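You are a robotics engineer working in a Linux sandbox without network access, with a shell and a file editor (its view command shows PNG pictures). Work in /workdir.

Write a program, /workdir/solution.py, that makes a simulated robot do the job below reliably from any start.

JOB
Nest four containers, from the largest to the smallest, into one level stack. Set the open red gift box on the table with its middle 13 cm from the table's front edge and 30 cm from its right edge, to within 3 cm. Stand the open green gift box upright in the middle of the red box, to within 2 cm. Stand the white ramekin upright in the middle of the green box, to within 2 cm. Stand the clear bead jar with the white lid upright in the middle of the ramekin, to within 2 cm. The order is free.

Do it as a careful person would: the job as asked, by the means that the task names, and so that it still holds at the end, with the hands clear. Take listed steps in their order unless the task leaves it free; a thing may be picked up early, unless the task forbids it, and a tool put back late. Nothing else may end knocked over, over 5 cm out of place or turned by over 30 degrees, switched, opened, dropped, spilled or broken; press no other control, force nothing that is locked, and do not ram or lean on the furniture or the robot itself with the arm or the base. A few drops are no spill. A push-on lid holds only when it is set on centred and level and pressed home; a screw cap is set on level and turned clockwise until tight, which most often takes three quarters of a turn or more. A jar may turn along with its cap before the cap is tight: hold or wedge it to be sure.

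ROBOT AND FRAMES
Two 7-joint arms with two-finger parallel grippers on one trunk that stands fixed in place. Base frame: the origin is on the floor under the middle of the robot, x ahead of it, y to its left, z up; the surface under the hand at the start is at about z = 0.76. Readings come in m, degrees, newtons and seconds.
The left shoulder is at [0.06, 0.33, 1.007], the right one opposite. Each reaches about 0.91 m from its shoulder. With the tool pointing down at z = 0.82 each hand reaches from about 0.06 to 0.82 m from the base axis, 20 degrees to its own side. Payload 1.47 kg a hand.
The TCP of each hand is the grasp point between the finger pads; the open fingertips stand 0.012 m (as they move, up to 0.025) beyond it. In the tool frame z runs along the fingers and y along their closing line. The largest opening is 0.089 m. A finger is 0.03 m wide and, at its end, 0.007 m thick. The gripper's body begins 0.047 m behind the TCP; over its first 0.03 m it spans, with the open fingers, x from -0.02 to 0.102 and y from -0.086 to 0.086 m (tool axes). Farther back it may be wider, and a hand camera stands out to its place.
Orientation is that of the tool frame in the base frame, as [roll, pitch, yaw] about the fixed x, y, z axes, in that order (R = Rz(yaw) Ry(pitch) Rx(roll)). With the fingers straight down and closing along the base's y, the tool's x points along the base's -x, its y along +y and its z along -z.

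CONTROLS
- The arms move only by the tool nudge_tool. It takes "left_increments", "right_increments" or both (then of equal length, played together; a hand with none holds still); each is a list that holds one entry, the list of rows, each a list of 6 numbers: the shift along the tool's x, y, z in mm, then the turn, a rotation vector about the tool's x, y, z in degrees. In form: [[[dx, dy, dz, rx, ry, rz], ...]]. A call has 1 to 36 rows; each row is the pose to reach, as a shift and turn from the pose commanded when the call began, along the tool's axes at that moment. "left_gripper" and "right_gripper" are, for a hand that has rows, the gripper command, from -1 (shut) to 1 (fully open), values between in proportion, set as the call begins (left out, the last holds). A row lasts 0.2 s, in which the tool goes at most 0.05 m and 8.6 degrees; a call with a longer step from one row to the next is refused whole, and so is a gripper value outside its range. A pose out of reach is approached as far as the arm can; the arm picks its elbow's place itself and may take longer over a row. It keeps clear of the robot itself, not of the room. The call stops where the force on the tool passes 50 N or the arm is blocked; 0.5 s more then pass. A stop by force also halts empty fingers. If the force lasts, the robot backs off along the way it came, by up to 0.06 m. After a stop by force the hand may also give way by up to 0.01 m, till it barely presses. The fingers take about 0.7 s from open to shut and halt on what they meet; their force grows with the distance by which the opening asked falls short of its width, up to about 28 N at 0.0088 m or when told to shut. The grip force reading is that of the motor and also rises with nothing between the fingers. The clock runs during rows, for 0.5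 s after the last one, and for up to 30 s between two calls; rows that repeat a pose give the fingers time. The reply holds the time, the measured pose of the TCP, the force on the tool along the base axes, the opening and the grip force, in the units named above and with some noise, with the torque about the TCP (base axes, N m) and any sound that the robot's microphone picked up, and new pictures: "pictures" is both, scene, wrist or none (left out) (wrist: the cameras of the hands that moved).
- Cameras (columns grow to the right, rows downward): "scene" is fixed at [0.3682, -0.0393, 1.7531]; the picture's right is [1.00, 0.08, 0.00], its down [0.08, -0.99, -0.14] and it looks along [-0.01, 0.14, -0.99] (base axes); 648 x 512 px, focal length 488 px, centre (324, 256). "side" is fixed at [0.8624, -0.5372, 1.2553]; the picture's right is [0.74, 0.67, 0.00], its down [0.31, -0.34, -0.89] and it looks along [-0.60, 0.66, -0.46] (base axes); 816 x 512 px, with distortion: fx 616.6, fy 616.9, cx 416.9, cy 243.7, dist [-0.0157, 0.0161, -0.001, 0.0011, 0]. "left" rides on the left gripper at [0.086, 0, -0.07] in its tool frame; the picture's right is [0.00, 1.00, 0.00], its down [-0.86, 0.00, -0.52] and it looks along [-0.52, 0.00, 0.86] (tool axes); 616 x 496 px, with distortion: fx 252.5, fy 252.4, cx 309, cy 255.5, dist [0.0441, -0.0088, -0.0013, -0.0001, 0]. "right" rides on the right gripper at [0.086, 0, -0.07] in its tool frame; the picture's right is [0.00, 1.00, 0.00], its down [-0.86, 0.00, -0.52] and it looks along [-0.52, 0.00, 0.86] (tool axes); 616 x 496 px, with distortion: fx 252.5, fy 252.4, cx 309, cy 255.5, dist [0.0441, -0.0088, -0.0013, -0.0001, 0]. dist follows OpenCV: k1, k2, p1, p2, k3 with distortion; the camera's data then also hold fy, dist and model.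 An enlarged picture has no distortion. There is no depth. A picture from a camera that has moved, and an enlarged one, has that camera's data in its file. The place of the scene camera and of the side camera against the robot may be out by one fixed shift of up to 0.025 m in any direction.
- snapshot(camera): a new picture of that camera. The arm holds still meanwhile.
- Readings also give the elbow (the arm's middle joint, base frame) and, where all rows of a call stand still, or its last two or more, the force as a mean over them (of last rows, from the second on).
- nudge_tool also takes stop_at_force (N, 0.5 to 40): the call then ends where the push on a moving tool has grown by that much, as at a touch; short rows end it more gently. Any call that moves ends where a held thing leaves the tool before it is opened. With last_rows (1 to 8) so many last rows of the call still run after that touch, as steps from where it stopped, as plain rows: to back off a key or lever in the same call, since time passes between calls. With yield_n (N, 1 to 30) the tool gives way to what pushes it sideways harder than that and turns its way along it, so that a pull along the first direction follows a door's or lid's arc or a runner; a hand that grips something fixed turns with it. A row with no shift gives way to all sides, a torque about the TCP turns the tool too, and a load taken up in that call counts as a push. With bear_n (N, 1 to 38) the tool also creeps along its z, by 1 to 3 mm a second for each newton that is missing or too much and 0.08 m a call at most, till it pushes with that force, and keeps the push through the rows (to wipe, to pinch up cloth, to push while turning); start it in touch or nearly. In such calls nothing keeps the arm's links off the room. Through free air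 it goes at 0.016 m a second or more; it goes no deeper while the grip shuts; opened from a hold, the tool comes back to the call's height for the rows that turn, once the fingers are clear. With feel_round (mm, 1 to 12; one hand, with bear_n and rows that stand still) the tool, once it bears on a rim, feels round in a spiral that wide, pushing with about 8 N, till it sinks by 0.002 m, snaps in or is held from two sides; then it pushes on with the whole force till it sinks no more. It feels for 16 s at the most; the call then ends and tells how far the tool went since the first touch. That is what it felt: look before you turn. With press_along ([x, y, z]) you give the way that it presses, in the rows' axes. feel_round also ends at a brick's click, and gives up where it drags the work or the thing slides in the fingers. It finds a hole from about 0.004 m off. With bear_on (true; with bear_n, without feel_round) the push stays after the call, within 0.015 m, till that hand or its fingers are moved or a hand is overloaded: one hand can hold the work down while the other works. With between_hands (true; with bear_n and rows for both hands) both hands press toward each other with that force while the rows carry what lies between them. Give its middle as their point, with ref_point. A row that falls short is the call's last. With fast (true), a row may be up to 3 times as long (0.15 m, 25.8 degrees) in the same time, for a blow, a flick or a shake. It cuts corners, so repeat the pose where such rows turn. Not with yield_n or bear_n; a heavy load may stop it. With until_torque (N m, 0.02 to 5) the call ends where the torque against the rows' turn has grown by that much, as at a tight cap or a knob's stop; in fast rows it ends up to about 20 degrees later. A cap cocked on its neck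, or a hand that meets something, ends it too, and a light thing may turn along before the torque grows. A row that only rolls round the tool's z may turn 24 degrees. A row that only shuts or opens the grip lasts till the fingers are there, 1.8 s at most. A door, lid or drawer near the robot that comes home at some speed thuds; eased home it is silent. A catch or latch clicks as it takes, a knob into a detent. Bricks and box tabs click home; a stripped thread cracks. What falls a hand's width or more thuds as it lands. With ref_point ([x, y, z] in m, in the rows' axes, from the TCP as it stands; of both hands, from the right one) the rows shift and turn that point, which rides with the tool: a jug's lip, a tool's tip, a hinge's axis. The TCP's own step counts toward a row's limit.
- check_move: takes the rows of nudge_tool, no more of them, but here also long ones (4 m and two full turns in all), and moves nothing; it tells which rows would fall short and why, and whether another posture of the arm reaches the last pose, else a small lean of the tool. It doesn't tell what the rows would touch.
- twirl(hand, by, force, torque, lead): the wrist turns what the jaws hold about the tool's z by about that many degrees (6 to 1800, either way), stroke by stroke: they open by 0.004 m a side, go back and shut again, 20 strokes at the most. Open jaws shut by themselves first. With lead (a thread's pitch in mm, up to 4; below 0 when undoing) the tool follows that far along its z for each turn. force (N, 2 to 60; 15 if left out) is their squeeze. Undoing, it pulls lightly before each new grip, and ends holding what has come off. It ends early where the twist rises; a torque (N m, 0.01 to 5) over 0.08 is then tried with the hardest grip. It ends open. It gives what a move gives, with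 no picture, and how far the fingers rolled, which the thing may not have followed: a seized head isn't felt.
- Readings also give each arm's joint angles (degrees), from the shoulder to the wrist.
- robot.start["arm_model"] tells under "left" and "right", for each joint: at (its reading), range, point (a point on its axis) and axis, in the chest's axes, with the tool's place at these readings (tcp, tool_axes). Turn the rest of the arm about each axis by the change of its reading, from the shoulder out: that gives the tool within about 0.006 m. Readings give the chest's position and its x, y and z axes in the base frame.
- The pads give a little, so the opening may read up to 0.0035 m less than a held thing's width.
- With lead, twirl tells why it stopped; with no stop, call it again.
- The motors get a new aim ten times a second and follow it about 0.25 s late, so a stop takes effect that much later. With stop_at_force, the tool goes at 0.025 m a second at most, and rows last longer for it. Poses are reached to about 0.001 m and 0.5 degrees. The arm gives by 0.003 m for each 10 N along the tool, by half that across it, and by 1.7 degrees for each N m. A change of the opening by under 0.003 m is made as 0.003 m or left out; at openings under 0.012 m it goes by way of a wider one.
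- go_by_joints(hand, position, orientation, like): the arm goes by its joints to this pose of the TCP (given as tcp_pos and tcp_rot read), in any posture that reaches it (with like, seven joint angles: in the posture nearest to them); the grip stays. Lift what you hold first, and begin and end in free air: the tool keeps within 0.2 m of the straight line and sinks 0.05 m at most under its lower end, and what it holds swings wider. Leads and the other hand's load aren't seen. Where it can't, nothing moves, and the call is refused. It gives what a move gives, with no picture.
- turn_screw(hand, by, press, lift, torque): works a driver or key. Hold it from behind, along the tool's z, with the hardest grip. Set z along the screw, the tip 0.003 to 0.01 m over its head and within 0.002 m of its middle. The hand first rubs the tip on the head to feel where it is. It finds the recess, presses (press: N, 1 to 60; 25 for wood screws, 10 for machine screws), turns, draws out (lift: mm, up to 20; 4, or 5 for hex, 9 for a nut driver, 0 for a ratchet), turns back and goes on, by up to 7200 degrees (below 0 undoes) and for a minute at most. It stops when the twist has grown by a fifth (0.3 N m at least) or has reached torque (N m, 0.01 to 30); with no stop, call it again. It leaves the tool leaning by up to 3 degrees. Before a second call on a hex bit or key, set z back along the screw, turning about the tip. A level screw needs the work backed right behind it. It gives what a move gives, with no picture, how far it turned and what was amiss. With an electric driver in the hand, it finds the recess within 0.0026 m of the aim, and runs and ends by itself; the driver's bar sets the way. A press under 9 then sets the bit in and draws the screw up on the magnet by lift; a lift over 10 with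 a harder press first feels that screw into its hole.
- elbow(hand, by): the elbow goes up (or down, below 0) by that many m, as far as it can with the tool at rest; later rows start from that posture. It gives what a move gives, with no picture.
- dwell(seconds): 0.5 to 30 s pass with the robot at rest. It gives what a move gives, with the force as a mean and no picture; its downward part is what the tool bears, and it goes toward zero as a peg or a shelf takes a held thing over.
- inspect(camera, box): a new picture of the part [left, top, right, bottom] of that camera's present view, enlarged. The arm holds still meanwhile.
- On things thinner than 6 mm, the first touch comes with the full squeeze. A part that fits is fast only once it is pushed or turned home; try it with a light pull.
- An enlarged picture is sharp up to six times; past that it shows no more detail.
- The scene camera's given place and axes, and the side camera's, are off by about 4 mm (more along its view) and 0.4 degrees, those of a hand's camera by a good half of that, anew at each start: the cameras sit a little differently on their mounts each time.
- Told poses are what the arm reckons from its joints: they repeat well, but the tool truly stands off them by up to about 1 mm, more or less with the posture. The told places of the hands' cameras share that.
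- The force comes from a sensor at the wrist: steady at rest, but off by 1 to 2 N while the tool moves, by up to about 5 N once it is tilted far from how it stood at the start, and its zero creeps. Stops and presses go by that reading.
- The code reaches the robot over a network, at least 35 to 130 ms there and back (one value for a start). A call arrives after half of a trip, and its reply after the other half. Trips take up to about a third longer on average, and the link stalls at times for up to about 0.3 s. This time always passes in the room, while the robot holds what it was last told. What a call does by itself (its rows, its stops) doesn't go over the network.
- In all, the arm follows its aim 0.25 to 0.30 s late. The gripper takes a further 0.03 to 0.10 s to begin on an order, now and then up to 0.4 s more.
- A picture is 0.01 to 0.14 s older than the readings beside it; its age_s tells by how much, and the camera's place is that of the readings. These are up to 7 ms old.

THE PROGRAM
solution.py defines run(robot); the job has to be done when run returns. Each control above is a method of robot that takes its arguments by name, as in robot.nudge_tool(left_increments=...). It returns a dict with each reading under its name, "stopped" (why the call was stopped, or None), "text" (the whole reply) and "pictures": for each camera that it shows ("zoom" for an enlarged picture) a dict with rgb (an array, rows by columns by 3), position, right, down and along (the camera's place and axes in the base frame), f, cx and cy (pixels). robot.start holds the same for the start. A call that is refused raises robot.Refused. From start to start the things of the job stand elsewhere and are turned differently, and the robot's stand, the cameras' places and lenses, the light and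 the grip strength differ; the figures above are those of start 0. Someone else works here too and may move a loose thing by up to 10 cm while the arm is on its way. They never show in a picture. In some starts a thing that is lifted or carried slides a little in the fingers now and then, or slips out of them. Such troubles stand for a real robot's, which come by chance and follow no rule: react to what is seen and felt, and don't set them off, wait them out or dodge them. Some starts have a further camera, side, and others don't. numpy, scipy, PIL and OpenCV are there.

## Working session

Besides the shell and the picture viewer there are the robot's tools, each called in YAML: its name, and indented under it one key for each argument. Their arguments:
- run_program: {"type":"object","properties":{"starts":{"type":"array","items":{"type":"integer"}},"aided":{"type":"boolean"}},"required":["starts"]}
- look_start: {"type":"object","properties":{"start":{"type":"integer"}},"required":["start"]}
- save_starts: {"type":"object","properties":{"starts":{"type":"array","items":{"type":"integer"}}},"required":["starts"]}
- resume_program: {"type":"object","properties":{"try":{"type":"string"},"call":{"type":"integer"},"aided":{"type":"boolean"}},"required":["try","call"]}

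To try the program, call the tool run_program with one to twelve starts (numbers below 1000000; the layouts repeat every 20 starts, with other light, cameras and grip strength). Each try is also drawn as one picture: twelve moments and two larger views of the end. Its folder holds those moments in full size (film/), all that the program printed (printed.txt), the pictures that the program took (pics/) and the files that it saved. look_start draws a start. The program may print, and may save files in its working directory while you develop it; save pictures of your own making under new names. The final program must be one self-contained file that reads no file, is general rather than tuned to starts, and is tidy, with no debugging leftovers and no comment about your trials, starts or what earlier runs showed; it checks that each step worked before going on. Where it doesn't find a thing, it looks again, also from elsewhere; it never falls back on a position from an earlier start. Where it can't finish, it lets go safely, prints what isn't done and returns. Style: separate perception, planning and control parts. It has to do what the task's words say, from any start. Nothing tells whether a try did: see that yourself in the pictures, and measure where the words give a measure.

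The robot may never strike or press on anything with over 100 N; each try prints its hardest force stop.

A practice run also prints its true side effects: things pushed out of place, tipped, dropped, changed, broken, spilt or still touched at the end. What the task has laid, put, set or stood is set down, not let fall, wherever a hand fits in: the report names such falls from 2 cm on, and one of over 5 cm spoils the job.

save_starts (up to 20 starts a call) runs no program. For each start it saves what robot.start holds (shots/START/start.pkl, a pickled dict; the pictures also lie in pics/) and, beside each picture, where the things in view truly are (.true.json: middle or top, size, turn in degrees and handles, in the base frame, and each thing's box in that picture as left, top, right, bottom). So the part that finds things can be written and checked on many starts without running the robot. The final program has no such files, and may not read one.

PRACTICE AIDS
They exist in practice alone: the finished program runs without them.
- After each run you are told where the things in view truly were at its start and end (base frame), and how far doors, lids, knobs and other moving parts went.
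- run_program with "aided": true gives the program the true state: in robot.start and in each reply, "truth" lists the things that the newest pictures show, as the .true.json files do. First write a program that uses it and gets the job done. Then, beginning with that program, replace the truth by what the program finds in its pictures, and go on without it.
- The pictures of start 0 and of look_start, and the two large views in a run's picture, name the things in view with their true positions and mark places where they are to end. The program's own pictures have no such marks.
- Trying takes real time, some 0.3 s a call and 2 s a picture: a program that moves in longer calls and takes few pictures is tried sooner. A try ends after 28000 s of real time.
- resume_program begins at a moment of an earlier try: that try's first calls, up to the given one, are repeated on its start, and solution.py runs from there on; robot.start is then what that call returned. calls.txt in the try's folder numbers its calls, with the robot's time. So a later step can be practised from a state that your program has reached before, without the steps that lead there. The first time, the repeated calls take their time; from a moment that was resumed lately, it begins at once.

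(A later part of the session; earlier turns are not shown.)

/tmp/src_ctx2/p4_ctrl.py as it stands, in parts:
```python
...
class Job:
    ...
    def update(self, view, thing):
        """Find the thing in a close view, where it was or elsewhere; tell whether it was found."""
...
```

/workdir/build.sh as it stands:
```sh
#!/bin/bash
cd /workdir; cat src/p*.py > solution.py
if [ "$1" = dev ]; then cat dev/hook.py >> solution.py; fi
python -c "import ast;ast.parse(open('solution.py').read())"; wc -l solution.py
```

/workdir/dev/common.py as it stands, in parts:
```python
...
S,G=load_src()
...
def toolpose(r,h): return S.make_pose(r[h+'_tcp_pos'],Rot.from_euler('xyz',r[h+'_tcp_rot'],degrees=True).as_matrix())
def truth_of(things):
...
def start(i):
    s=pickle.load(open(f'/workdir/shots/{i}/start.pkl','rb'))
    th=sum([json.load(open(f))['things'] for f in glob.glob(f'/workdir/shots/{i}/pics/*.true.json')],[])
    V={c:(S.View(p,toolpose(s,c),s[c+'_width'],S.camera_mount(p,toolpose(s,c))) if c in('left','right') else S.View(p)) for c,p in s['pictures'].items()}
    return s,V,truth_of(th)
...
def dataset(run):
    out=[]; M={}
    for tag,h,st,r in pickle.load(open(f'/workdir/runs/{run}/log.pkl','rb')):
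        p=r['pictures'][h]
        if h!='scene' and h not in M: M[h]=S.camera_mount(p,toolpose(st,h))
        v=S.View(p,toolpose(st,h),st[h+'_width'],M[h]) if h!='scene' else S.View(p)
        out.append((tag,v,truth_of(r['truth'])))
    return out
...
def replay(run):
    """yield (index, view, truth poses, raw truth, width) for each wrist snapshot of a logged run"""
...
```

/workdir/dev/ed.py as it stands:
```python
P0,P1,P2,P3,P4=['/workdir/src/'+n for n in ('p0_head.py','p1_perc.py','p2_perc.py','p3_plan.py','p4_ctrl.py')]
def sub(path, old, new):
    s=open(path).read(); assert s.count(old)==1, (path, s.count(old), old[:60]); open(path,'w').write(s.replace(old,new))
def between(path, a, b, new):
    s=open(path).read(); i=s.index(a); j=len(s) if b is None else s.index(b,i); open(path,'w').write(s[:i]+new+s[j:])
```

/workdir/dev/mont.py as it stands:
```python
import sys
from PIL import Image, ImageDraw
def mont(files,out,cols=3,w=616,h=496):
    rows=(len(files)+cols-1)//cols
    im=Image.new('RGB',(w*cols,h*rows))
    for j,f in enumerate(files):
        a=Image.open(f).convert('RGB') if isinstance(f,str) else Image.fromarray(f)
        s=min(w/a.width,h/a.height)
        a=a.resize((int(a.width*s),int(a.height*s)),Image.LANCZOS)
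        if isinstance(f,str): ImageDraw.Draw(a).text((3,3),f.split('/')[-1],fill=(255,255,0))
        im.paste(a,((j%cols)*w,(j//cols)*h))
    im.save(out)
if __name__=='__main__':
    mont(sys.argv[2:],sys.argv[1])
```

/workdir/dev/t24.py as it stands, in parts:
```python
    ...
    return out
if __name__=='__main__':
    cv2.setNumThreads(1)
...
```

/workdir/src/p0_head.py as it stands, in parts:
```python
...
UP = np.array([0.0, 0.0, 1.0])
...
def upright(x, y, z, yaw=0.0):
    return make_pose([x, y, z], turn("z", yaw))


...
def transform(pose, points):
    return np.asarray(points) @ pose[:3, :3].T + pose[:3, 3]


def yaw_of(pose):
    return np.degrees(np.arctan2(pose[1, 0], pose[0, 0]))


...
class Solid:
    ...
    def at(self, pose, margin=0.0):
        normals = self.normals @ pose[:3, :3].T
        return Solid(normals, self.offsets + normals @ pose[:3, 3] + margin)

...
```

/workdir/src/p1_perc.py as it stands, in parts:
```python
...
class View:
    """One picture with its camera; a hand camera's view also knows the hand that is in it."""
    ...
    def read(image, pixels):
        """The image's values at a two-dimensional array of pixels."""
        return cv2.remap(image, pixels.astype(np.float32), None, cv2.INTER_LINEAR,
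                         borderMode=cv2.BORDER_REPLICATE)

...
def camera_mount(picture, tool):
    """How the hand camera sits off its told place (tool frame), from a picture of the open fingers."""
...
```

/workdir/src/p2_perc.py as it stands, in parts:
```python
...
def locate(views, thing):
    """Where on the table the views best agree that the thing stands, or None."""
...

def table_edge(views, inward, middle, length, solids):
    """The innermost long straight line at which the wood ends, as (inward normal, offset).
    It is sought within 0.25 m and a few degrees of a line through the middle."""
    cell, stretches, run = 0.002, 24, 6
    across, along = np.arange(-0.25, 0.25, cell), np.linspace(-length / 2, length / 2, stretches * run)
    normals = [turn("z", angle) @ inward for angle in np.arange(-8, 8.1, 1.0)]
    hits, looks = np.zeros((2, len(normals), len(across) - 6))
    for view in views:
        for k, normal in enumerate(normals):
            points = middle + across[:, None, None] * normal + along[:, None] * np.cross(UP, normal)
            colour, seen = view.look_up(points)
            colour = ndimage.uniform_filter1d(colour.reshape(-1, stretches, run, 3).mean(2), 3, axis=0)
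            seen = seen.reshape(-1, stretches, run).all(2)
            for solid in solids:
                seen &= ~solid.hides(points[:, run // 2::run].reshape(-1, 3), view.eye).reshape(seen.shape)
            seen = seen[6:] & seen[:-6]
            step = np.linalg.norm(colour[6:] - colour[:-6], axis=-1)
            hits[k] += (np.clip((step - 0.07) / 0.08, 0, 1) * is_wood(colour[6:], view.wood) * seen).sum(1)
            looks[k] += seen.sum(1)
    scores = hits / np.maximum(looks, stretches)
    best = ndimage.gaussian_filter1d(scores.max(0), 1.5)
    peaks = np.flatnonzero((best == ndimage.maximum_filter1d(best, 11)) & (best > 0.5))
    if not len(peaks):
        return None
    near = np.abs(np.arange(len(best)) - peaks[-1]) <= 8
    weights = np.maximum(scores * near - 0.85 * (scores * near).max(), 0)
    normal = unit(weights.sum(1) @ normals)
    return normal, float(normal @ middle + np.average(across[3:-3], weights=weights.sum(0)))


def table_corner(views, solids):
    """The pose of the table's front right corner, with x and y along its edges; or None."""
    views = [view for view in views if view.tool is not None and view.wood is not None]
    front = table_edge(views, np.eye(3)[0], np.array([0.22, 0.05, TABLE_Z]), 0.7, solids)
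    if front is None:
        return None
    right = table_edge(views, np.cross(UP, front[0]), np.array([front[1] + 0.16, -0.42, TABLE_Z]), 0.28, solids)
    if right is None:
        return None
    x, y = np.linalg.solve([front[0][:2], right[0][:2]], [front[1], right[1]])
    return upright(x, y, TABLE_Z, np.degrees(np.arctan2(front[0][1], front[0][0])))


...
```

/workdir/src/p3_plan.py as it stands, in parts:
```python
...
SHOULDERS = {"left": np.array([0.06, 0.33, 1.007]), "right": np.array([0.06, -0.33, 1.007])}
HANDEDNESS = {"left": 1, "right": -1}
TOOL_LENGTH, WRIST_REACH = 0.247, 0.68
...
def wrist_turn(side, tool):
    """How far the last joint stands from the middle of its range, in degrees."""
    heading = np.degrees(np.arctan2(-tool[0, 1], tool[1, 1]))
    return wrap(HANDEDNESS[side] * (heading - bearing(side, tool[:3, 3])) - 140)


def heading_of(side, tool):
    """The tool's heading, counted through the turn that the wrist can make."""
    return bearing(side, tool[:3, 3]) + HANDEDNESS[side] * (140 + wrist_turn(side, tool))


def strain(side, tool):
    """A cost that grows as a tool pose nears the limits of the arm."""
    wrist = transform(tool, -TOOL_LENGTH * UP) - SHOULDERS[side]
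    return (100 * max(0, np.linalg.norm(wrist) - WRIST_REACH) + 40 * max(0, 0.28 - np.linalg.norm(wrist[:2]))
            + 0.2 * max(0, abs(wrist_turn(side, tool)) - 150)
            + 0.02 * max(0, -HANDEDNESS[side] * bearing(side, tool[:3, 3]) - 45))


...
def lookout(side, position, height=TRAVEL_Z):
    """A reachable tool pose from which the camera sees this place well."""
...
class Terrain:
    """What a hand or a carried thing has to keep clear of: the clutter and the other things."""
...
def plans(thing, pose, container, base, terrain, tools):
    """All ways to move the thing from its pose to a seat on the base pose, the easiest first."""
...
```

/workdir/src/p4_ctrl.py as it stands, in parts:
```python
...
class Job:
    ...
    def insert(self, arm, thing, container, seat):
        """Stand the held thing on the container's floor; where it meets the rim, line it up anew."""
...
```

```bash
cd /workdir && head -16 runs/020_start318/debug.txt | cut -c1-160; cat dev/show.py; cd dev; python show.py 020_start318:2,5
```

```text
t3 right n8 g1.0 -> [0.3372, -0.48, 1.0496] [-179.9, -0.2, 151.6] w0.0888 F[0.0, 0.1, -0.1] j50 
t4 JOINTS right [15.6, -39.8, -31.6, 131.8, -19.8, 83.8, -159.3] [0.3376, -0.4796, 1.0504] None
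t6 left n7 g1.0 -> [0.3399, 0.1998, 1.0797] [180.0, 0.0, 179.8] w0.0888 F[0.0, -0.2, -0.1] j5 
picture 4 {'camera': 'left'}
t9 left n9 g1.0 -> [0.3371, 0.4803, 1.0506] [-179.9, -0.1, -151.7] w0.0888 F[0.0, -0.3, 0.0] j-5 
t11 right n7 g1.0 -> [0.3407, -0.2596, 1.0805] [179.8, 0.0, -180.0] w0.0888 F[0.0, -0.2, -0.1] j33 
picture 7 {'camera': 'right'}
picture 8 {'camera': 'scene'}
   locate red box: [0.3657, 0.0703, 0.7602] yaw 79.9 tilt 0.0 
   locate green box: [0.4094, 0.2402, 0.76] yaw 89.7 tilt 0.0 
   locate ramekin: [0.4268, -0.3047, 0.7601] yaw -0.0 tilt 0.0 
   locate bead jar: [0.5309, -0.0372, 0.76] yaw 0.0 tilt 0.0 
t26 right n7 g1.0 -> [0.3373, -0.4804, 1.0499] [-179.8, 0.0, 151.4] w0.0888 F[0.0, 0.1, 0.3] j16 
t28 left n12 g1.0 -> [0.3863, 0.0698, 0.9789] [179.8, 0.1, -179.9] w0.0888 F[0.4, 0.2, 0.1] j18 
picture 11 {'camera': 'left'}
      fit s1.00 v1.00 c0.21 [0.3668, 0.0701, 0.7602] yaw 80.0 tilt 0.0
from common import *
from PIL import Image
ims=[]
for a in sys.argv[1:]:
  run,idx=a.split(':'); idx=[int(x) for x in idx.split(',')]
  for i,mk,T,raw,w in replay(run):
    if i in idx:
        v=mk(); im=overlay(v,[],1); cv2.putText(im,f'{run} {i}',(5,20),0,0.6,(255,255,0),2); ims.append(im)
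while len(ims)%3 and len(ims)>3: ims.append(ims[0]*0)
Image.fromarray(np.vstack([np.hstack(ims[k:k+3]) for k in range(0,len(ims),3)])).save('/tmp/a.png')Traceback (most recent call last):
  File "/workdir/dev/show.py", line 10, in <module>
    Image.fromarray(np.vstack([np.hstack(ims[k:k+3]) for k in range(0,len(ims),3)])).save('/tmp/a.png')
                    ~~~~~~~~~^^^^^^^^^^^^^^^^^^^^^^^^^^^^^^^^^^^^^^^^^^^^^^^^^^^^^^
    return _nx.concatenate(arrs, 0, dtype=dtype, casting=casting)
           ~~~~~~~~~~~~~~~^^^^^^^^^^^^^^^^^^^^^^^^^^^^^^^^^^^^^^^
ValueError: need at least one array to concatenate
```

```bash
cd /workdir/dev && cat > t28.py <<'EOF'
from common import *
rows=[]
for d in sorted(glob.glob('/workdir/runs/0*/log.pkl')):
    run=d.split('/')[-2]
    if run[:3] not in ('005','006','007','009','015','017','019','020'): continue
    L=pickle.load(open(d,'rb')); st=dict(L[0][2])
    for i,(n,kw,r) in enumerate(L):
        if n=='nudge_tool':
            h='left' if 'left_increments' in kw else 'right'
            T=toolpose(st,h); inc=np.array(kw[h+'_increments'][0]); pts=np.vstack([T[:3,3],S.transform(T,inc[:,:3]/1000)])
            p=np.array(r[h+'_tcp_pos'])
            if r['stopped']:
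                a,b=pts[:-1],pts[1:]; s=np.clip(((p-a)*(b-a)).sum(1)/np.maximum(((b-a)**2).sum(1),1e-12),0,1); e=np.linalg.norm(a+s[:,None]*(b-a)-p,axis=1).min()
            else: e=np.linalg.norm(p-pts[-1])
            j=r[h+'_joint angles']; j0=st[h+'_joint angles']
            if p[2]<0.9: rows.append((run,i,h,p.round(3).tolist(),round(e*1000,1),j,j0))
        if n in('nudge_tool','go_by_joints'): st.update({k:v for k,v in r.items() if k.startswith(('left_','right_'))})
pickle.dump(rows,open('/tmp/rows.pkl','wb'))
J=np.array([r[5] for r in rows]); E=np.array([r[4] for r in rows])
print(len(rows),'j2 pct',np.percentile(J[:,1],[0,50,75,90,95,99,100]),'err',np.percentile(E,[50,90,99,100]))
for r in sorted(rows,key=lambda r:-r[4])[:10]: print(r[:5],np.round(r[5]).astype(int).tolist(),np.round(r[6]).astype(int).tolist())
seen=set()
print()
for r in sorted(rows,key=lambda r:-r[5][1]):
    if r[0] in seen: continue
    seen.add(r[0]); print(r[:5],np.round(r[5]).astype(int).tolist(),np.round(r[6]).astype(int).tolist())
    if len(seen)>14: break
EOF
OMP_NUM_THREADS=1 python t28.py; python show.py 020_start318:4,7
```

```text
2254 j2 pct [-78.      5.3    24.275  34.7    39.335  48.8    51.9  ] err [ 0.6  1.2  1.8 85. ]
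('015_start23', 24, 'left', [0.431, -0.116, 0.895], np.float64(85.0)) [175, -65, -93, 92, -65, 86, -93] [175, -78, -96, 96, -78, 83, -90]
('020_start310', 59, 'right', [0.44, -0.283, 0.793], np.float64(12.5)) [-8, 4, 14, 146, 0, 32, -173] [37, -6, -31, 143, 0, 42, -173]
('006_start9', 29, 'left', [0.332, -0.081, 0.814], np.float64(5.6)) [50, 17, 6, 123, -2, 40, -122] [45, -4, 5, 150, 1, 33, -112]
('006_start7', 45, 'left', [0.337, -0.151, 0.872], np.float64(4.8)) [45, 22, 17, 105, -8, 54, -25] [32, 2, 10, 143, 0, 35, -48]
('006_start7', 43, 'left', [0.357, 0.06, 0.819], np.float64(4.2)) [32, 2, 10, 143, 0, 35, -48] [21, -12, -5, 158, -2, 34, -72]
('015_start237', 64, 'left', [0.382, 0.083, 0.823], np.float64(3.8)) [17, -1, 17, 148, 38, 28, -90] [31, 20, 24, 111, -10, 50, -30]
('007_start18', 45, 'left', [0.334, -0.144, 0.865], np.float64(3.6)) [50, 13, 9, 125, 19, 26, -49] [57, 21, 3, 114, 4, 39, -34]
('007_start18', 43, 'left', [0.336, -0.154, 0.844], np.float64(3.1)) [57, 21, 3, 114, 4, 39, -34] [60, 22, 1, 106, -1, 51, -29]
('005_start4', 62, 'right', [0.386, -0.06, 0.872], np.float64(2.5)) [110, 0, -69, 133, -3, 49, -138] [77, -30, -63, 157, -42, 47, -130]
('007_start15', 70, 'right', [0.329, -0.059, 0.876], np.float64(2.3)) [99, -12, -52, 140, -15, 50, -122] [69, -34, -57, 162, -42, 48, -117]

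('015_start235', 85, 'right', [0.627, -0.035, 0.827], np.float64(0.3)) [59, 52, -48, 80, 40, 66, -173] [59, 48, -50, 75, 36, 73, -171]
('007_start15', 85, 'right', [0.626, -0.036, 0.827], np.float64(0.7)) [60, 52, -48, 80, 40, 65, -174] [59, 48, -50, 75, 36, 73, -171]
('005_start3', 86, 'left', [0.71, 0.023, 0.828], np.float64(1.6)) [25, 51, 3, 68, -9, 51, -148] [26, 44, 2, 69, -9, 56, -149]
('020_start314', 80, 'right', [0.719, -0.014, 0.827], np.float64(0.5)) [43, 51, -20, 74, -3, 39, -130] [43, 51, -20, 74, -3, 39, -130]
('017_start43', 79, 'left', [0.71, 0.025, 0.827], np.float64(0.7)) [30, 51, -5, 68, -2, 51, -152] [31, 44, -6, 70, -2, 56, -152]
('019_start303', 79, 'left', [0.71, 0.024, 0.827], np.float64(0.4)) [30, 51, -5, 68, -2, 50, -152] [31, 44, -6, 70, -1, 55, -152]
('017_start23', 82, 'left', [0.709, 0.024, 0.828], np.float64(0.7)) [23, 51, 6, 68, -13, 51, -147] [23, 51, 6, 68, -12, 51, -147]
('007_start14', 86, 'left', [0.721, -0.013, 0.827], np.float64(0.8)) [35, 49, -9, 78, 0, 31, -165] [35, 39, -8, 85, -1, 33, -164]
('015_start234', 79, 'left', [0.72, -0.014, 0.827], np.float64(0.8)) [35, 49, -9, 78, 1, 30, -166] [36, 39, -9, 84, -1, 33, -164]
('006_start8', 66, 'left', [0.266, -0.284, 0.801], np.float64(0.8)) [47, 49, 34, 82, -29, 55, -93] [45, 44, 36, 82, -27, 60, -94]
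('019_start306', 80, 'left', [0.63, 0.003, 0.826], np.float64(1.0)) [47, 48, -31, 77, 39, 63, -99] [47, 44, -34, 74, 37, 70, -98]
('006_start0', 81, 'left', [0.665, -0.022, 0.828], np.float64(0.4)) [21, 46, 13, 77, -13, 46, -173] [21, 46, 13, 78, -13, 46, -173]
('019_start300', 78, 'right', [0.665, -0.022, 0.827], np.float64(0.8)) [41, 46, -16, 77, 2, 52, -120] [43, 41, -18, 76, 2, 58, -121]
('009_start20', 86, 'left', [0.664, -0.022, 0.827], np.float64(0.4)) [21, 46, 13, 78, -13, 46, -173] [20, 39, 14, 79, -11, 51, -174]
('015_start240', 78, 'left', [0.665, -0.022, 0.827], np.float64(0.7)) [22, 46, 12, 78, -12, 45, -173] [21, 39, 13, 80, -10, 50, -174]
```

View /tmp/a.png

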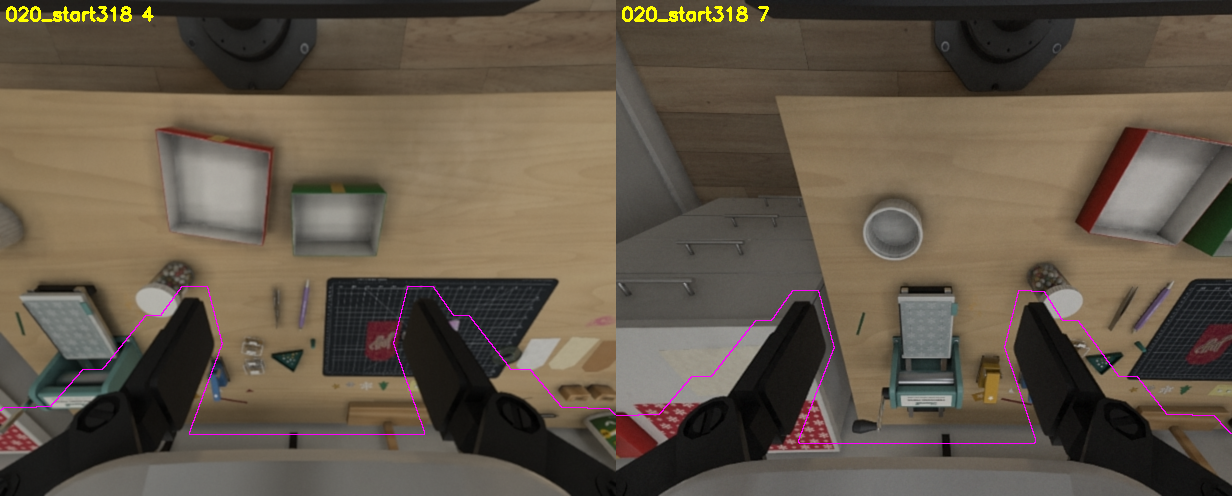

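```bash
cd /workdir/dev && cat > t29.py <<'EOF'
from common import *
def survey_views(run):
    L=pickle.load(open(f'/workdir/runs/{run}/log.pkl','rb')); st=L[0][2]
    V=[S.View(st['pictures'][h],toolpose(st,h),st[h+'_width'],S.camera_mount(st['pictures'][h],toolpose(st,h))) for h in('left','right')]
    for i,mk,T,raw,w in replay(run):
        V.append(mk())
        if len(V)==4: break
    return V
if __name__=='__main__':
    V=survey_views('020_start318')
    P={th:S.locate(V,th) for th in S.THINGS}; sol=[t.solid.at(p,0.002) for t,p in P.items()]
    src=open('/workdir/src/p2_perc.py').read(); a=src.index('def table_edge'); b=src.index('def table_corner')
    exec(src[a:b].replace("    if not len(peaks):","    print(peaks,across[3:-3][peaks],best[peaks].round(2),scores[:,peaks].argmax(0)-8, looks[8,peaks]); globals()['SC']=scores\n    if not len(peaks):"),G)
    for vs in [V]+[[v] for v in V]:
        print(G['table_edge'](vs,np.eye(3)[0],np.array([0.22,0.05,0.76]),0.7,sol))
        if vs is V: SC=G['SC']
    np.set_printoptions(linewidth=250); print((SC[:,120:165]*99).astype(int))
EOF
OMP_NUM_THREADS=1 python t29.py
```

```text
[102 136 151] [-0.04   0.028  0.058] [0.52 0.99 0.5 ] [ 0  0 -6] [31. 47. 47.]
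(array([ 0.99392734, -0.1100384 ,  0.        ]), 0.26773086014845193)
[] [] [] [] []
None
[136] [0.028] [0.58] [0] [14.]
(array([0.99998702, 0.00509446, 0.        ]), 0.24898945304853015)
[136] [0.028] [0.8] [-1] [19.]
(array([ 0.99999721, -0.00236295,  0.        ]), 0.24843700328649318)
[137] [0.03] [0.58] [-1] [14.]
(array([0.99999905, 0.0013756 , 0.        ]), 0.24903633693063248)
[[25 25 31 41 34 34 31 32 30 27 31 32 33 33 33 36 32 37 30 38 27 39 34 43 39 34 32 35 38 44 47 51 50 47 32 29 23 24 20 19 16 16 12 12 10]
 [33 31 42 46 42 32 29 27 26 34 32 32 33 33 36 35 40 38 38 35 37 41 39 35 36 34 32 34 40 47 52 51 47 43 35 29 23 19 16 12 10  6  5  5  6]
 [33 44 46 44 38 32 29 30 31 35 28 33 34 38 39 39 45 44 41 44 35 37 38 39 40 39 40 41 43 40 47 52 47 42 33 24 19 12  7  5  2  3  3  4  5]
 [32 34 39 39 39 36 35 33 32 33 31 37 39 44 47 45 44 42 43 43 37 40 42 42 47 47 41 40 40 38 40 47 43 33 24 19 11  6  3  3  4  4  4  5  5]
 [23 28 34 34 34 38 31 33 32 36 41 42 46 48 45 45 44 46 48 45 46 50 53 48 44 46 42 37 35 33 30 34 33 22 16 14  9  7  6  4  4  4  5  5  6]
 [24 27 24 27 28 36 30 30 33 38 40 42 47 50 49 51 54 58 63 66 59 56 56 49 43 37 36 31 26 24 18 18 23 20 16 14 14  9  6  7  5  5  4  6  7]
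 [29 23 16 21 28 31 29 27 29 26 35 41 45 52 58 70 74 80 78 78 67 59 52 39 32 26 22 16 16 17 16 15 18 21 20 16 14  9  7  5  4  5  8  5  0]
 [30 21 24 24 22 24 22 24 21 30 31 28 44 61 73 88 95 99 98 89 68 54 39 25  9  6  9 14 19 19 16 13 12 19 19 15  9  9 10  8  7  5  2  1  0]
 [27 25 20 17 24 26 13  8 20 38 40 37 50 66 99 99 99 99 99 99 85 40  4  2  3  6 10 16 21 18 16 12 10 15 13 14 18 14  9  5  4  5  4  2  2]
 [19 17 19 20 21 19 13 19 27 31 36 58 65 93 90 88 97 99 95 79 50 21 18 10  4  5 10 17 22 20 15 14  9 12 17 14 12  9 10  8  9  7  4  3  2]
 [14 20 18 20 24 21 18 17 35 48 64 58 66 84 95 94 84 69 61 54 38 26 21 17 14 13 15 20 21 20 18 19 11  8 11  8 12 14 12 11  9  8  4  3  3]
 [17 23 20 19 18 30 31 40 52 60 60 60 70 74 79 73 67 62 54 38 28 23 22 20 18 19 23 28 30 27 20 11  4  5 10 13 12 13 13 10 10  9  3  3  2]
 [22 18 16 26 34 38 50 59 64 62 56 49 54 55 56 57 57 51 43 39 31 21 17 16 19 24 30 34 32 22 20 16  9  8  8 11  8 14 16 14  9  9  8  2  2]
 [25 26 27 30 40 47 61 61 61 62 55 42 40 43 46 45 43 43 39 33 30 23 26 20 18 21 27 30 32 27 25 22 16 12 11 15 12 10 13 14 12  8  6  7  2]
 [31 29 33 41 44 55 56 56 56 49 47 44 38 36 39 37 37 34 31 32 28 24 25 21 20 23 26 29 27 24 24 25 20 15 15 16 17 14 15 15 10  8  6  7  4]
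 [39 35 41 41 51 51 55 49 48 43 39 39 39 38 35 32 32 30 28 28 22 23 18 23 20 30 29 29 25 24 22 23 18 16 16 17 22 19 18 15 15  7  7  5  6]
 [33 35 43 44 50 51 49 44 44 39 40 37 36 33 35 35 35 29 24 23 18 20 17 18 19 27 26 29 26 27 24 22 18 15 16 19 24 23 20 16 15 10  9  8  7]]
```

```bash
cd /workdir/dev && cat > t30.py <<'EOF'
from common import *
from t29 import survey_views
src=open('/workdir/src/p2_perc.py').read(); a=src.index('def table_edge'); b=src.index('def table_corner')
s=src[a:b].replace("    peaks = np.flatnonzero(","    pk=np.flatnonzero((best == ndimage.maximum_filter1d(best, 11)) & (best > 0.35)); OUT.append([(round(float((middle@inward)+across[3:-3][p]),3),round(float(best[p]),2),int(scores[:,p].argmax()-8)) for p in pk])\n    peaks = np.flatnonzero(")
exec(s,G)
runs=[d.split('/')[-2] for d in sorted(glob.glob('/workdir/runs/0*/log.pkl')) if d.split('/')[-2][:3] in sys.argv[1].split(',')]
for run in runs:
    V=survey_views(run); G['OUT']=OUT=[]
    P={th:S.locate(V,th) for th in S.THINGS}; sol=[t.solid.at(p,0.002) for t,p in P.items() if p is not None]
    c=G['table_corner'](V,sol)
    print(run[4:],None if c is None else (c[:2,3].round(3).tolist(),round(float(S.yaw_of(c)),1)),*OUT,flush=True)
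EOF
(OMP_NUM_THREADS=1 python t30.py 019,020,017 > /tmp/o1 &  OMP_NUM_THREADS=1 python t30.py 009,015 > /tmp/o2; wait); cat /tmp/o1 /tmp/o2 | sed 's/, /,/g'
```

```text
start23 ([0.299,-0.35],0.0) [(0.182,0.58,0),(0.3,1.0,-1),(0.36,0.39,8)] [(-0.352,0.99,-2)]
start237 ([0.201,-0.398],-0.0) [(0.202,0.99,0),(0.458,0.35,8)] [(-0.398,0.99,-2)]
start37 ([0.201,-0.399],0.0) [(0.2,0.99,-1),(0.46,0.38,7)] [(-0.596,0.5,-3),(-0.4,0.99,-2)]
start41 ([0.252,-0.4],0.1) [(0.186,0.42,0),(0.252,1.0,-1)] [(-0.587,0.41,1),(-0.401,1.0,-3)]
start43 ([0.301,-0.35],0.1) [(0.184,0.44,0),(0.202,0.39,4),(0.214,0.38,-5),(0.256,0.39,7),(0.3,0.99,0),(0.352,0.43,5)] [(-0.349,1.0,-2)]
start57 ([0.201,-0.399],0.1) [(0.2,0.99,-1)] [(-0.592,0.44,-2),(-0.4,1.0,-2)]
start300 ([0.252,-0.35],0.2) [(0.18,0.39,5),(0.25,0.99,0),(0.296,0.43,-1)] [(-0.581,0.42,-3),(-0.351,0.99,-2)]
start301 ([0.25,-0.4],0.1) [(0.182,0.45,0),(0.25,1.0,-1)] [(-0.401,0.99,-2)]
start302 ([0.251,-0.398],-0.1) [(0.182,0.48,-1),(0.252,1.0,-1)] [(-0.397,0.99,-2)]
start303 ([0.301,-0.349],0.1) [(0.182,0.57,0),(0.256,0.46,8),(0.3,0.99,0),(0.36,0.4,8)] [(-0.349,0.99,-1)]
start304 ([0.253,-0.397],0.2) [(0.182,0.49,0),(0.252,0.99,-1)] [(-0.595,0.35,-4),(-0.397,0.99,-3)]
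start305 ([0.251,-0.399],0.1) [(0.182,0.47,0),(0.25,1.0,-1)] [(-0.401,0.99,-2)]
start306 ([0.2,-0.399],0.1) [(0.2,0.99,0),(0.244,0.45,-1)] [(-0.589,0.42,-2),(-0.399,1.0,-2)]
start307 ([0.25,-0.451],-0.0) [(0.188,0.48,-8),(0.25,0.99,-1)] [(-0.61,0.46,-3),(-0.45,0.99,0)]
start308 ([0.202,-0.449],0.0) [(0.202,0.99,-1),(0.244,0.37,-8),(0.44,0.37,6)] [(-0.45,0.99,-2)]
start309 ([0.203,-0.449],0.2) [(0.2,0.99,0)] [(-0.609,0.56,-2),(-0.449,0.99,0)]
start310 ([0.201,-0.351],-0.2) [(0.202,0.97,-1)] [(-0.578,0.44,-2),(-0.348,0.99,-2)]
start311 ([0.251,-0.35],0.1) [(0.18,0.45,0),(0.25,1.0,-1)] [(-0.351,1.0,-2)]
start312 ([0.202,-0.399],0.1) [(0.202,0.99,0),(0.28,0.39,-8)] [(-0.592,0.44,-2),(-0.398,0.99,-2)]
start313 ([0.203,-0.398],0.2) [(0.178,0.67,7),(0.2,0.93,0),(0.23,0.39,-8),(0.444,0.42,7)] [(-0.399,0.99,-2)]
start314 ([0.299,-0.352],-0.2) [(0.238,0.38,4),(0.3,0.99,-1)] [(-0.348,0.99,-1)]
start315 ([0.201,-0.399],0.1) [(0.2,0.98,0)] [(-0.399,0.99,-2)]
start316 ([0.25,-0.4],0.0) [(0.18,0.46,0),(0.25,0.99,0)] [(-0.398,0.99,-2)]
start317 ([0.202,-0.4],0.1) [(0.202,0.99,-1)] [(-0.592,0.44,-1),(-0.4,0.99,-2)]
start318 ([0.22,-0.447],-6.3) [(0.18,0.52,0),(0.248,0.99,0),(0.278,0.5,-6)] [(-0.558,0.45,4),(-0.398,0.99,5)]
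start319 ([0.251,-0.448],0.0) [(0.18,0.43,0),(0.25,0.98,-1)] [(-0.602,0.47,-1),(-0.448,0.99,-2)]
start20 ([0.25,-0.349],0.1) [(0.25,0.99,-1),(0.292,0.42,-1)] [(-0.573,0.43,0),(-0.349,0.99,-3)]
start21 ([0.251,-0.401],0.1) [(0.25,0.99,-1)] [(-0.402,0.99,-2)]
start22 ([0.249,-0.397],-0.0) [(0.182,0.46,0),(0.25,0.99,-1)] [(-0.396,0.99,-3)]
start23 ([0.299,-0.35],0.1) [(0.182,0.53,0),(0.224,0.43,6),(0.244,0.44,0),(0.3,1.0,-1),(0.36,0.4,8)] [(-0.353,0.99,-2)]
start24 ([0.249,-0.399],-0.2) [(0.182,0.41,-3),(0.25,0.98,-1),(0.296,0.38,-1)] [(-0.396,0.99,-2)]
start25 ([0.249,-0.399],-0.2) [(0.182,0.52,0),(0.25,0.99,-1)] [(-0.397,0.99,-2)]
start26 ([0.201,-0.401],-0.1) [(0.202,0.98,-1),(0.246,0.46,-2)] [(-0.592,0.42,-2),(-0.4,0.99,-2)]
start27 ([0.25,-0.45],0.1) [(0.18,0.45,-1),(0.25,0.99,-1),(0.286,0.36,7)] [(-0.597,0.37,4),(-0.449,0.99,-2)]
start28 ([0.2,-0.447],-0.1) [(0.202,0.99,-1),(0.244,0.35,-8),(0.44,0.39,6)] [(-0.447,0.99,-2)]
start29 ([0.202,-0.447],0.2) [(0.2,0.98,0)] [(-0.449,0.99,-3)]
start30 ([0.2,-0.349],-0.0) [(0.2,0.96,0)] [(-0.57,0.37,-2),(-0.348,0.99,-2)]
start31 ([0.251,-0.349],0.0) [(0.186,0.42,0),(0.252,0.99,-1)] [(-0.348,0.99,-2)]
start23 ([0.299,-0.35],0.0) [(0.182,0.52,1),(0.224,0.42,6),(0.244,0.44,0),(0.3,1.0,-1),(0.36,0.39,8)] [(-0.352,0.99,-2)]
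start234 ([0.301,-0.349],0.1) [(0.184,0.45,0),(0.3,1.0,-1)] [(-0.349,0.99,-2)]
start235 ([0.202,-0.397],0.0) [(0.202,0.99,-1)] [(-0.398,0.99,-3)]
start237 ([0.202,-0.398],0.0) [(0.202,0.99,-1),(0.458,0.35,8)] [(-0.398,0.99,-2)]
start240 ([0.251,-0.351],0.2) [(0.25,1.0,-1),(0.296,0.41,-1)] [(-0.351,0.99,-1)]
start245 ([0.251,-0.4],0.1) [(0.182,0.48,-2),(0.25,1.0,-1),(0.376,0.35,0)] [(-0.399,0.99,-2)]
start247 ([0.25,-0.45],0.0) [(0.186,0.42,-7),(0.25,0.99,-1)] [(-0.612,0.37,-1),(-0.45,0.99,-2)]
start253 ([0.201,-0.399],0.1) [(0.2,0.99,-1),(0.23,0.41,-8),(0.442,0.42,4)] [(-0.592,0.52,-3),(-0.398,0.99,-2)]
start261 ([0.251,-0.401],0.1) [(0.18,0.36,7),(0.25,0.97,-1)] [(-0.401,0.99,-2)]
start276 ([0.251,-0.399],0.2) [(0.182,0.48,0),(0.25,1.0,-1)] [(-0.399,0.99,-3)]
start277 ([0.201,-0.4],-0.0) [(0.202,0.99,0),(0.462,0.38,7)] [(-0.59,0.37,-3),(-0.4,0.99,-2)]
start287 ([0.252,-0.45],0.2) [(0.184,0.45,0),(0.25,0.99,0)] [(-0.609,0.38,-1),(-0.451,0.99,-3)]
```

```bash
cd /workdir/dev && python - <<'EOF'
import pickle,numpy as np
rows=pickle.load(open('/tmp/rows.pkl','rb'))
near=[r for r in rows if (r[5][1]*r[6][1]<0 or min(abs(r[5][1]),abs(r[6][1]))<5)]
print(len(near))
for r in sorted(near,key=lambda r:min(r[5][6],r[6][6]))[:14]: print(r[:4],float(r[4]),np.round(r[6]).astype(int).tolist(),np.round(r[5]).astype(int).tolist())
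print('largest j1 swings in low moves with little level travel')
for r in sorted(near,key=lambda r:-abs(r[5][0]-r[6][0]))[:10]: print(r[:4],float(r[4]),np.round(r[6]).astype(int).tolist(),np.round(r[5]).astype(int).tolist())
EOF
```

```text
519
('019_start302', 68, 'right', [0.406, -0.286, 0.802]) 0.6 [33, -14, -28, 151, -6, 42, -170] [35, -5, -30, 154, 2, 30, -176]
('019_start302', 70, 'right', [0.406, -0.286, 0.802]) 0.1 [35, -5, -30, 154, 2, 30, -176] [35, -5, -30, 154, 2, 30, -176]
('019_start302', 71, 'right', [0.406, -0.286, 0.822]) 0.4 [35, -5, -30, 154, 2, 30, -176] [38, -9, -33, 153, -3, 35, -172]
('019_start307', 62, 'right', [0.461, -0.3, 0.822]) 0.6 [50, 7, -44, 142, 3, 34, -176] [51, 2, -45, 142, -2, 37, -172]
('019_start307', 59, 'right', [0.461, -0.299, 0.802]) 0.6 [69, -6, -63, 140, -11, 43, -166] [50, 7, -44, 142, 3, 34, -176]
('009_start20', 67, 'right', [0.444, -0.243, 0.802]) 0.1 [49, 4, -37, 145, 10, 32, -176] [49, 4, -37, 145, 10, 32, -176]
('009_start20', 68, 'right', [0.444, -0.242, 0.822]) 0.5 [49, 4, -37, 145, 10, 32, -176] [49, 0, -37, 144, 5, 35, -172]
('009_start20', 65, 'right', [0.444, -0.243, 0.802]) 0.3 [49, -6, -38, 143, -1, 42, -168] [49, 4, -37, 145, 10, 32, -176]
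('019_start300', 58, 'right', [0.445, -0.243, 0.801]) 0.9 [37, -5, -26, 143, 1, 42, -170] [37, 4, -25, 145, 8, 32, -175]
('019_start300', 60, 'right', [0.445, -0.243, 0.801]) 0.1 [37, 4, -25, 145, 8, 32, -175] [37, 4, -25, 145, 8, 32, -175]
('019_start300', 61, 'right', [0.445, -0.243, 0.821]) 0.5 [37, 4, -25, 145, 8, 32, -175] [37, 0, -25, 144, 5, 35, -172]
('020_start310', 59, 'right', [0.44, -0.283, 0.793]) 12.5 [37, -6, -31, 143, 0, 42, -173] [-8, 4, 14, 146, 0, 32, -173]
('019_start307', 64, 'right', [0.444, -0.262, 0.826]) 1.2 [51, 2, -45, 142, -2, 37, -172] [53, -1, -42, 144, -6, 38, -164]
('019_start300', 63, 'right', [0.376, -0.084, 0.877]) 0.5 [37, 0, -25, 144, 5, 35, -172] [46, -7, -10, 141, 2, 44, -144]
largest j1 swings in low moves with little level travel
('020_start310', 59, 'right', [0.44, -0.283, 0.793]) 12.5 [37, -6, -31, 143, 0, 42, -173] [-8, 4, 14, 146, 0, 32, -173]
('005_start4', 62, 'right', [0.386, -0.06, 0.872]) 2.5 [77, -30, -63, 157, -42, 47, -130] [110, 0, -69, 133, -3, 49, -138]
('009_start24', 62, 'right', [0.385, -0.064, 0.877]) 1.7 [77, -30, -62, 157, -42, 46, -130] [107, -3, -66, 134, -8, 49, -134]
('020_start313', 22, 'left', [0.331, -0.03, 0.814]) 1.2 [61, -18, -37, 161, -20, 35, -138] [80, 12, -27, 132, 8, 37, -133]
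('019_start305', 51, 'left', [0.362, 0.105, 0.82]) 0.9 [15, -10, -22, 155, -7, 34, -89] [34, -2, 3, 147, 0, 35, -52]
('019_start307', 59, 'right', [0.461, -0.299, 0.802]) 0.6 [69, -6, -63, 140, -11, 43, -166] [50, 7, -44, 142, 3, 34, -176]
('009_start22', 47, 'left', [0.372, 0.103, 0.823]) 0.8 [53, -19, -49, 157, -24, 37, -65] [70, -2, -34, 146, -2, 36, -52]
('017_start237', 42, 'left', [0.378, -0.098, 0.86]) 0.4 [12, 2, 22, 142, -2, 36, -56] [28, 21, 28, 111, -12, 51, -28]
('007_start11', 47, 'left', [0.429, 0.156, 0.817]) 1.4 [14, -2, -24, 146, -1, 36, -99] [30, 3, -5, 141, 1, 36, -65]
('007_start19', 41, 'left', [0.336, -0.149, 0.859]) 0.4 [11, 0, 33, 144, -1, 35, -44] [28, 27, 37, 106, -20, 54, -16]
```

```bash
cd /workdir/dev && cat > /tmp/e.py <<'EOF'
import sys; sys.path.insert(0,'/workdir/dev')
from ed import *
sub(P2,"& (best > 0.5))","& (best > 0.75))")
sub(P3,'''    wrist = transform(tool, -TOOL_LENGTH * UP) - SHOULDERS[side]
''','''    wrist, turned = transform(tool, -TOOL_LENGTH * UP) - SHOULDERS[side], wrist_turn(side, tool)
''')
sub(P3,'''            + 0.2 * max(0, abs(wrist_turn(side, tool)) - 150)
''','''            + 0.2 * max(0, abs(turned) - 150) + 0.006 * max(0, -115 - turned)
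''')
EOF
python /tmp/e.py; cat > t31.py <<'EOF'
from common import *
class C:
    def top(s,p): return np.full(p.shape[:-1],0.76)
for side in ('left','right'):
  for pos in ((0.32,0.47),(0.32,0.2),(0.32,0.26),(0.45,0.3),(0.28,0.25),(0.5,0.36),(0.3,0.05)):
    p=np.array([pos[0],pos[1]*S.HANDEDNESS[side],0.76]); t=S.lookout(side,p,1.05); print(side,pos,(t[:2,3]-p[:2]).round(3),end='; ')
  print()
for i in range(20):
    s=pickle.load(open(f'/workdir/shots/{200+i}/start.pkl','rb'))
    th=sum([json.load(open(f))['things'] for f in glob.glob(f'/workdir/shots/{200+i}/pics/*.true.json')],[]); T=truth_of(th)
    st=[t for t in th if t['name']=='table front strip']
    if 'ramekin' not in T or not st: continue
    c=st[0].get('centre') or st[0].get('top'); goal=S.upright(c[0]-0.005,c[1]-0.6,0.764,90)
    tools={h:S.lookout(h,T['ramekin'][:3,3] if h=='right' else np.array([.32,.47,.76])) for h in('left','right')}
    pl=S.plans(S.RAMEKIN,T['ramekin'],S.GREEN,goal,S.Terrain(C(),{S.GREEN:goal}),tools)[0]; take=T['ramekin']@pl.grip; put=goal@pl.seat@pl.grip
    print(i,pl.side,round(pl.cost,2),round(S.heading_of(pl.side,take)),round(S.wrist_turn(pl.side,take)),round(S.heading_of(pl.side,put)),round(S.wrist_turn(pl.side,put)))
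EOF
OMP_NUM_THREADS=1 python t31.py
```

```text
left (0.32, 0.47) [0.018 0.009]; left (0.32, 0.2) [0.02 0.  ]; left (0.32, 0.26) [0.02 0.  ]; left (0.45, 0.3) [0.02 0.  ]; left (0.28, 0.25) [0.05 0.  ]; left (0.5, 0.36) [0.02  0.001]; left (0.3, 0.05) [0.04 0.  ]; 
right (0.32, 0.47) [ 0.018 -0.009]; right (0.32, 0.2) [0.02 0.  ]; right (0.32, 0.26) [0.02 0.  ]; right (0.45, 0.3) [0.02 0.  ]; right (0.28, 0.25) [0.05 0.  ]; right (0.5, 0.36) [ 0.02  -0.001]; right (0.3, 0.05) [0.04 0.  ]; 
0 right 0.18 -21 -97 0 -95
1 right 0.18 -13 -119 0 -100
2 right 0.18 -20 -112 0 -109
3 right 0.12 -2 -119 0 -100
4 right 0.14 -13 -110 0 -100
5 right 0.15 -4 -121 0 -100
6 right 0.37 -60 -56 0 -95
8 right 0.15 -15 -116 0 -101
10 right 0.21 -25 -106 0 -98
11 right 0.13 -5 -117 0 -95
13 right 0.28 -40 -76 0 -95
14 right 0.14 -13 -110 0 -100
15 right 0.16 -15 -108 0 -95
16 right 0.3 -163 32 -180 71
17 right 0.16 -16 -107 0 -95
18 right 0.2 -27 -104 0 -106
19 right 0.16 -15 -117 0 -106
```

```bash
cd /workdir && ls runs/020_start310 runs/020_start310/film | head -40; ./build.sh dev
```

```text
runs/020_start310:
calls.txt
debug.txt
film
film.png
log.pkl
pics
printed.txt
solution.py

runs/020_start310/film:
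00_0s.png
01_10s.png
02_37s.png
03_48s.png
04_66s.png
05_79s.png
06_97s.png
07_114s.png
08_137s.png
09_154s.png
10_183s.png
11_197s.png
1519 solution.py
```

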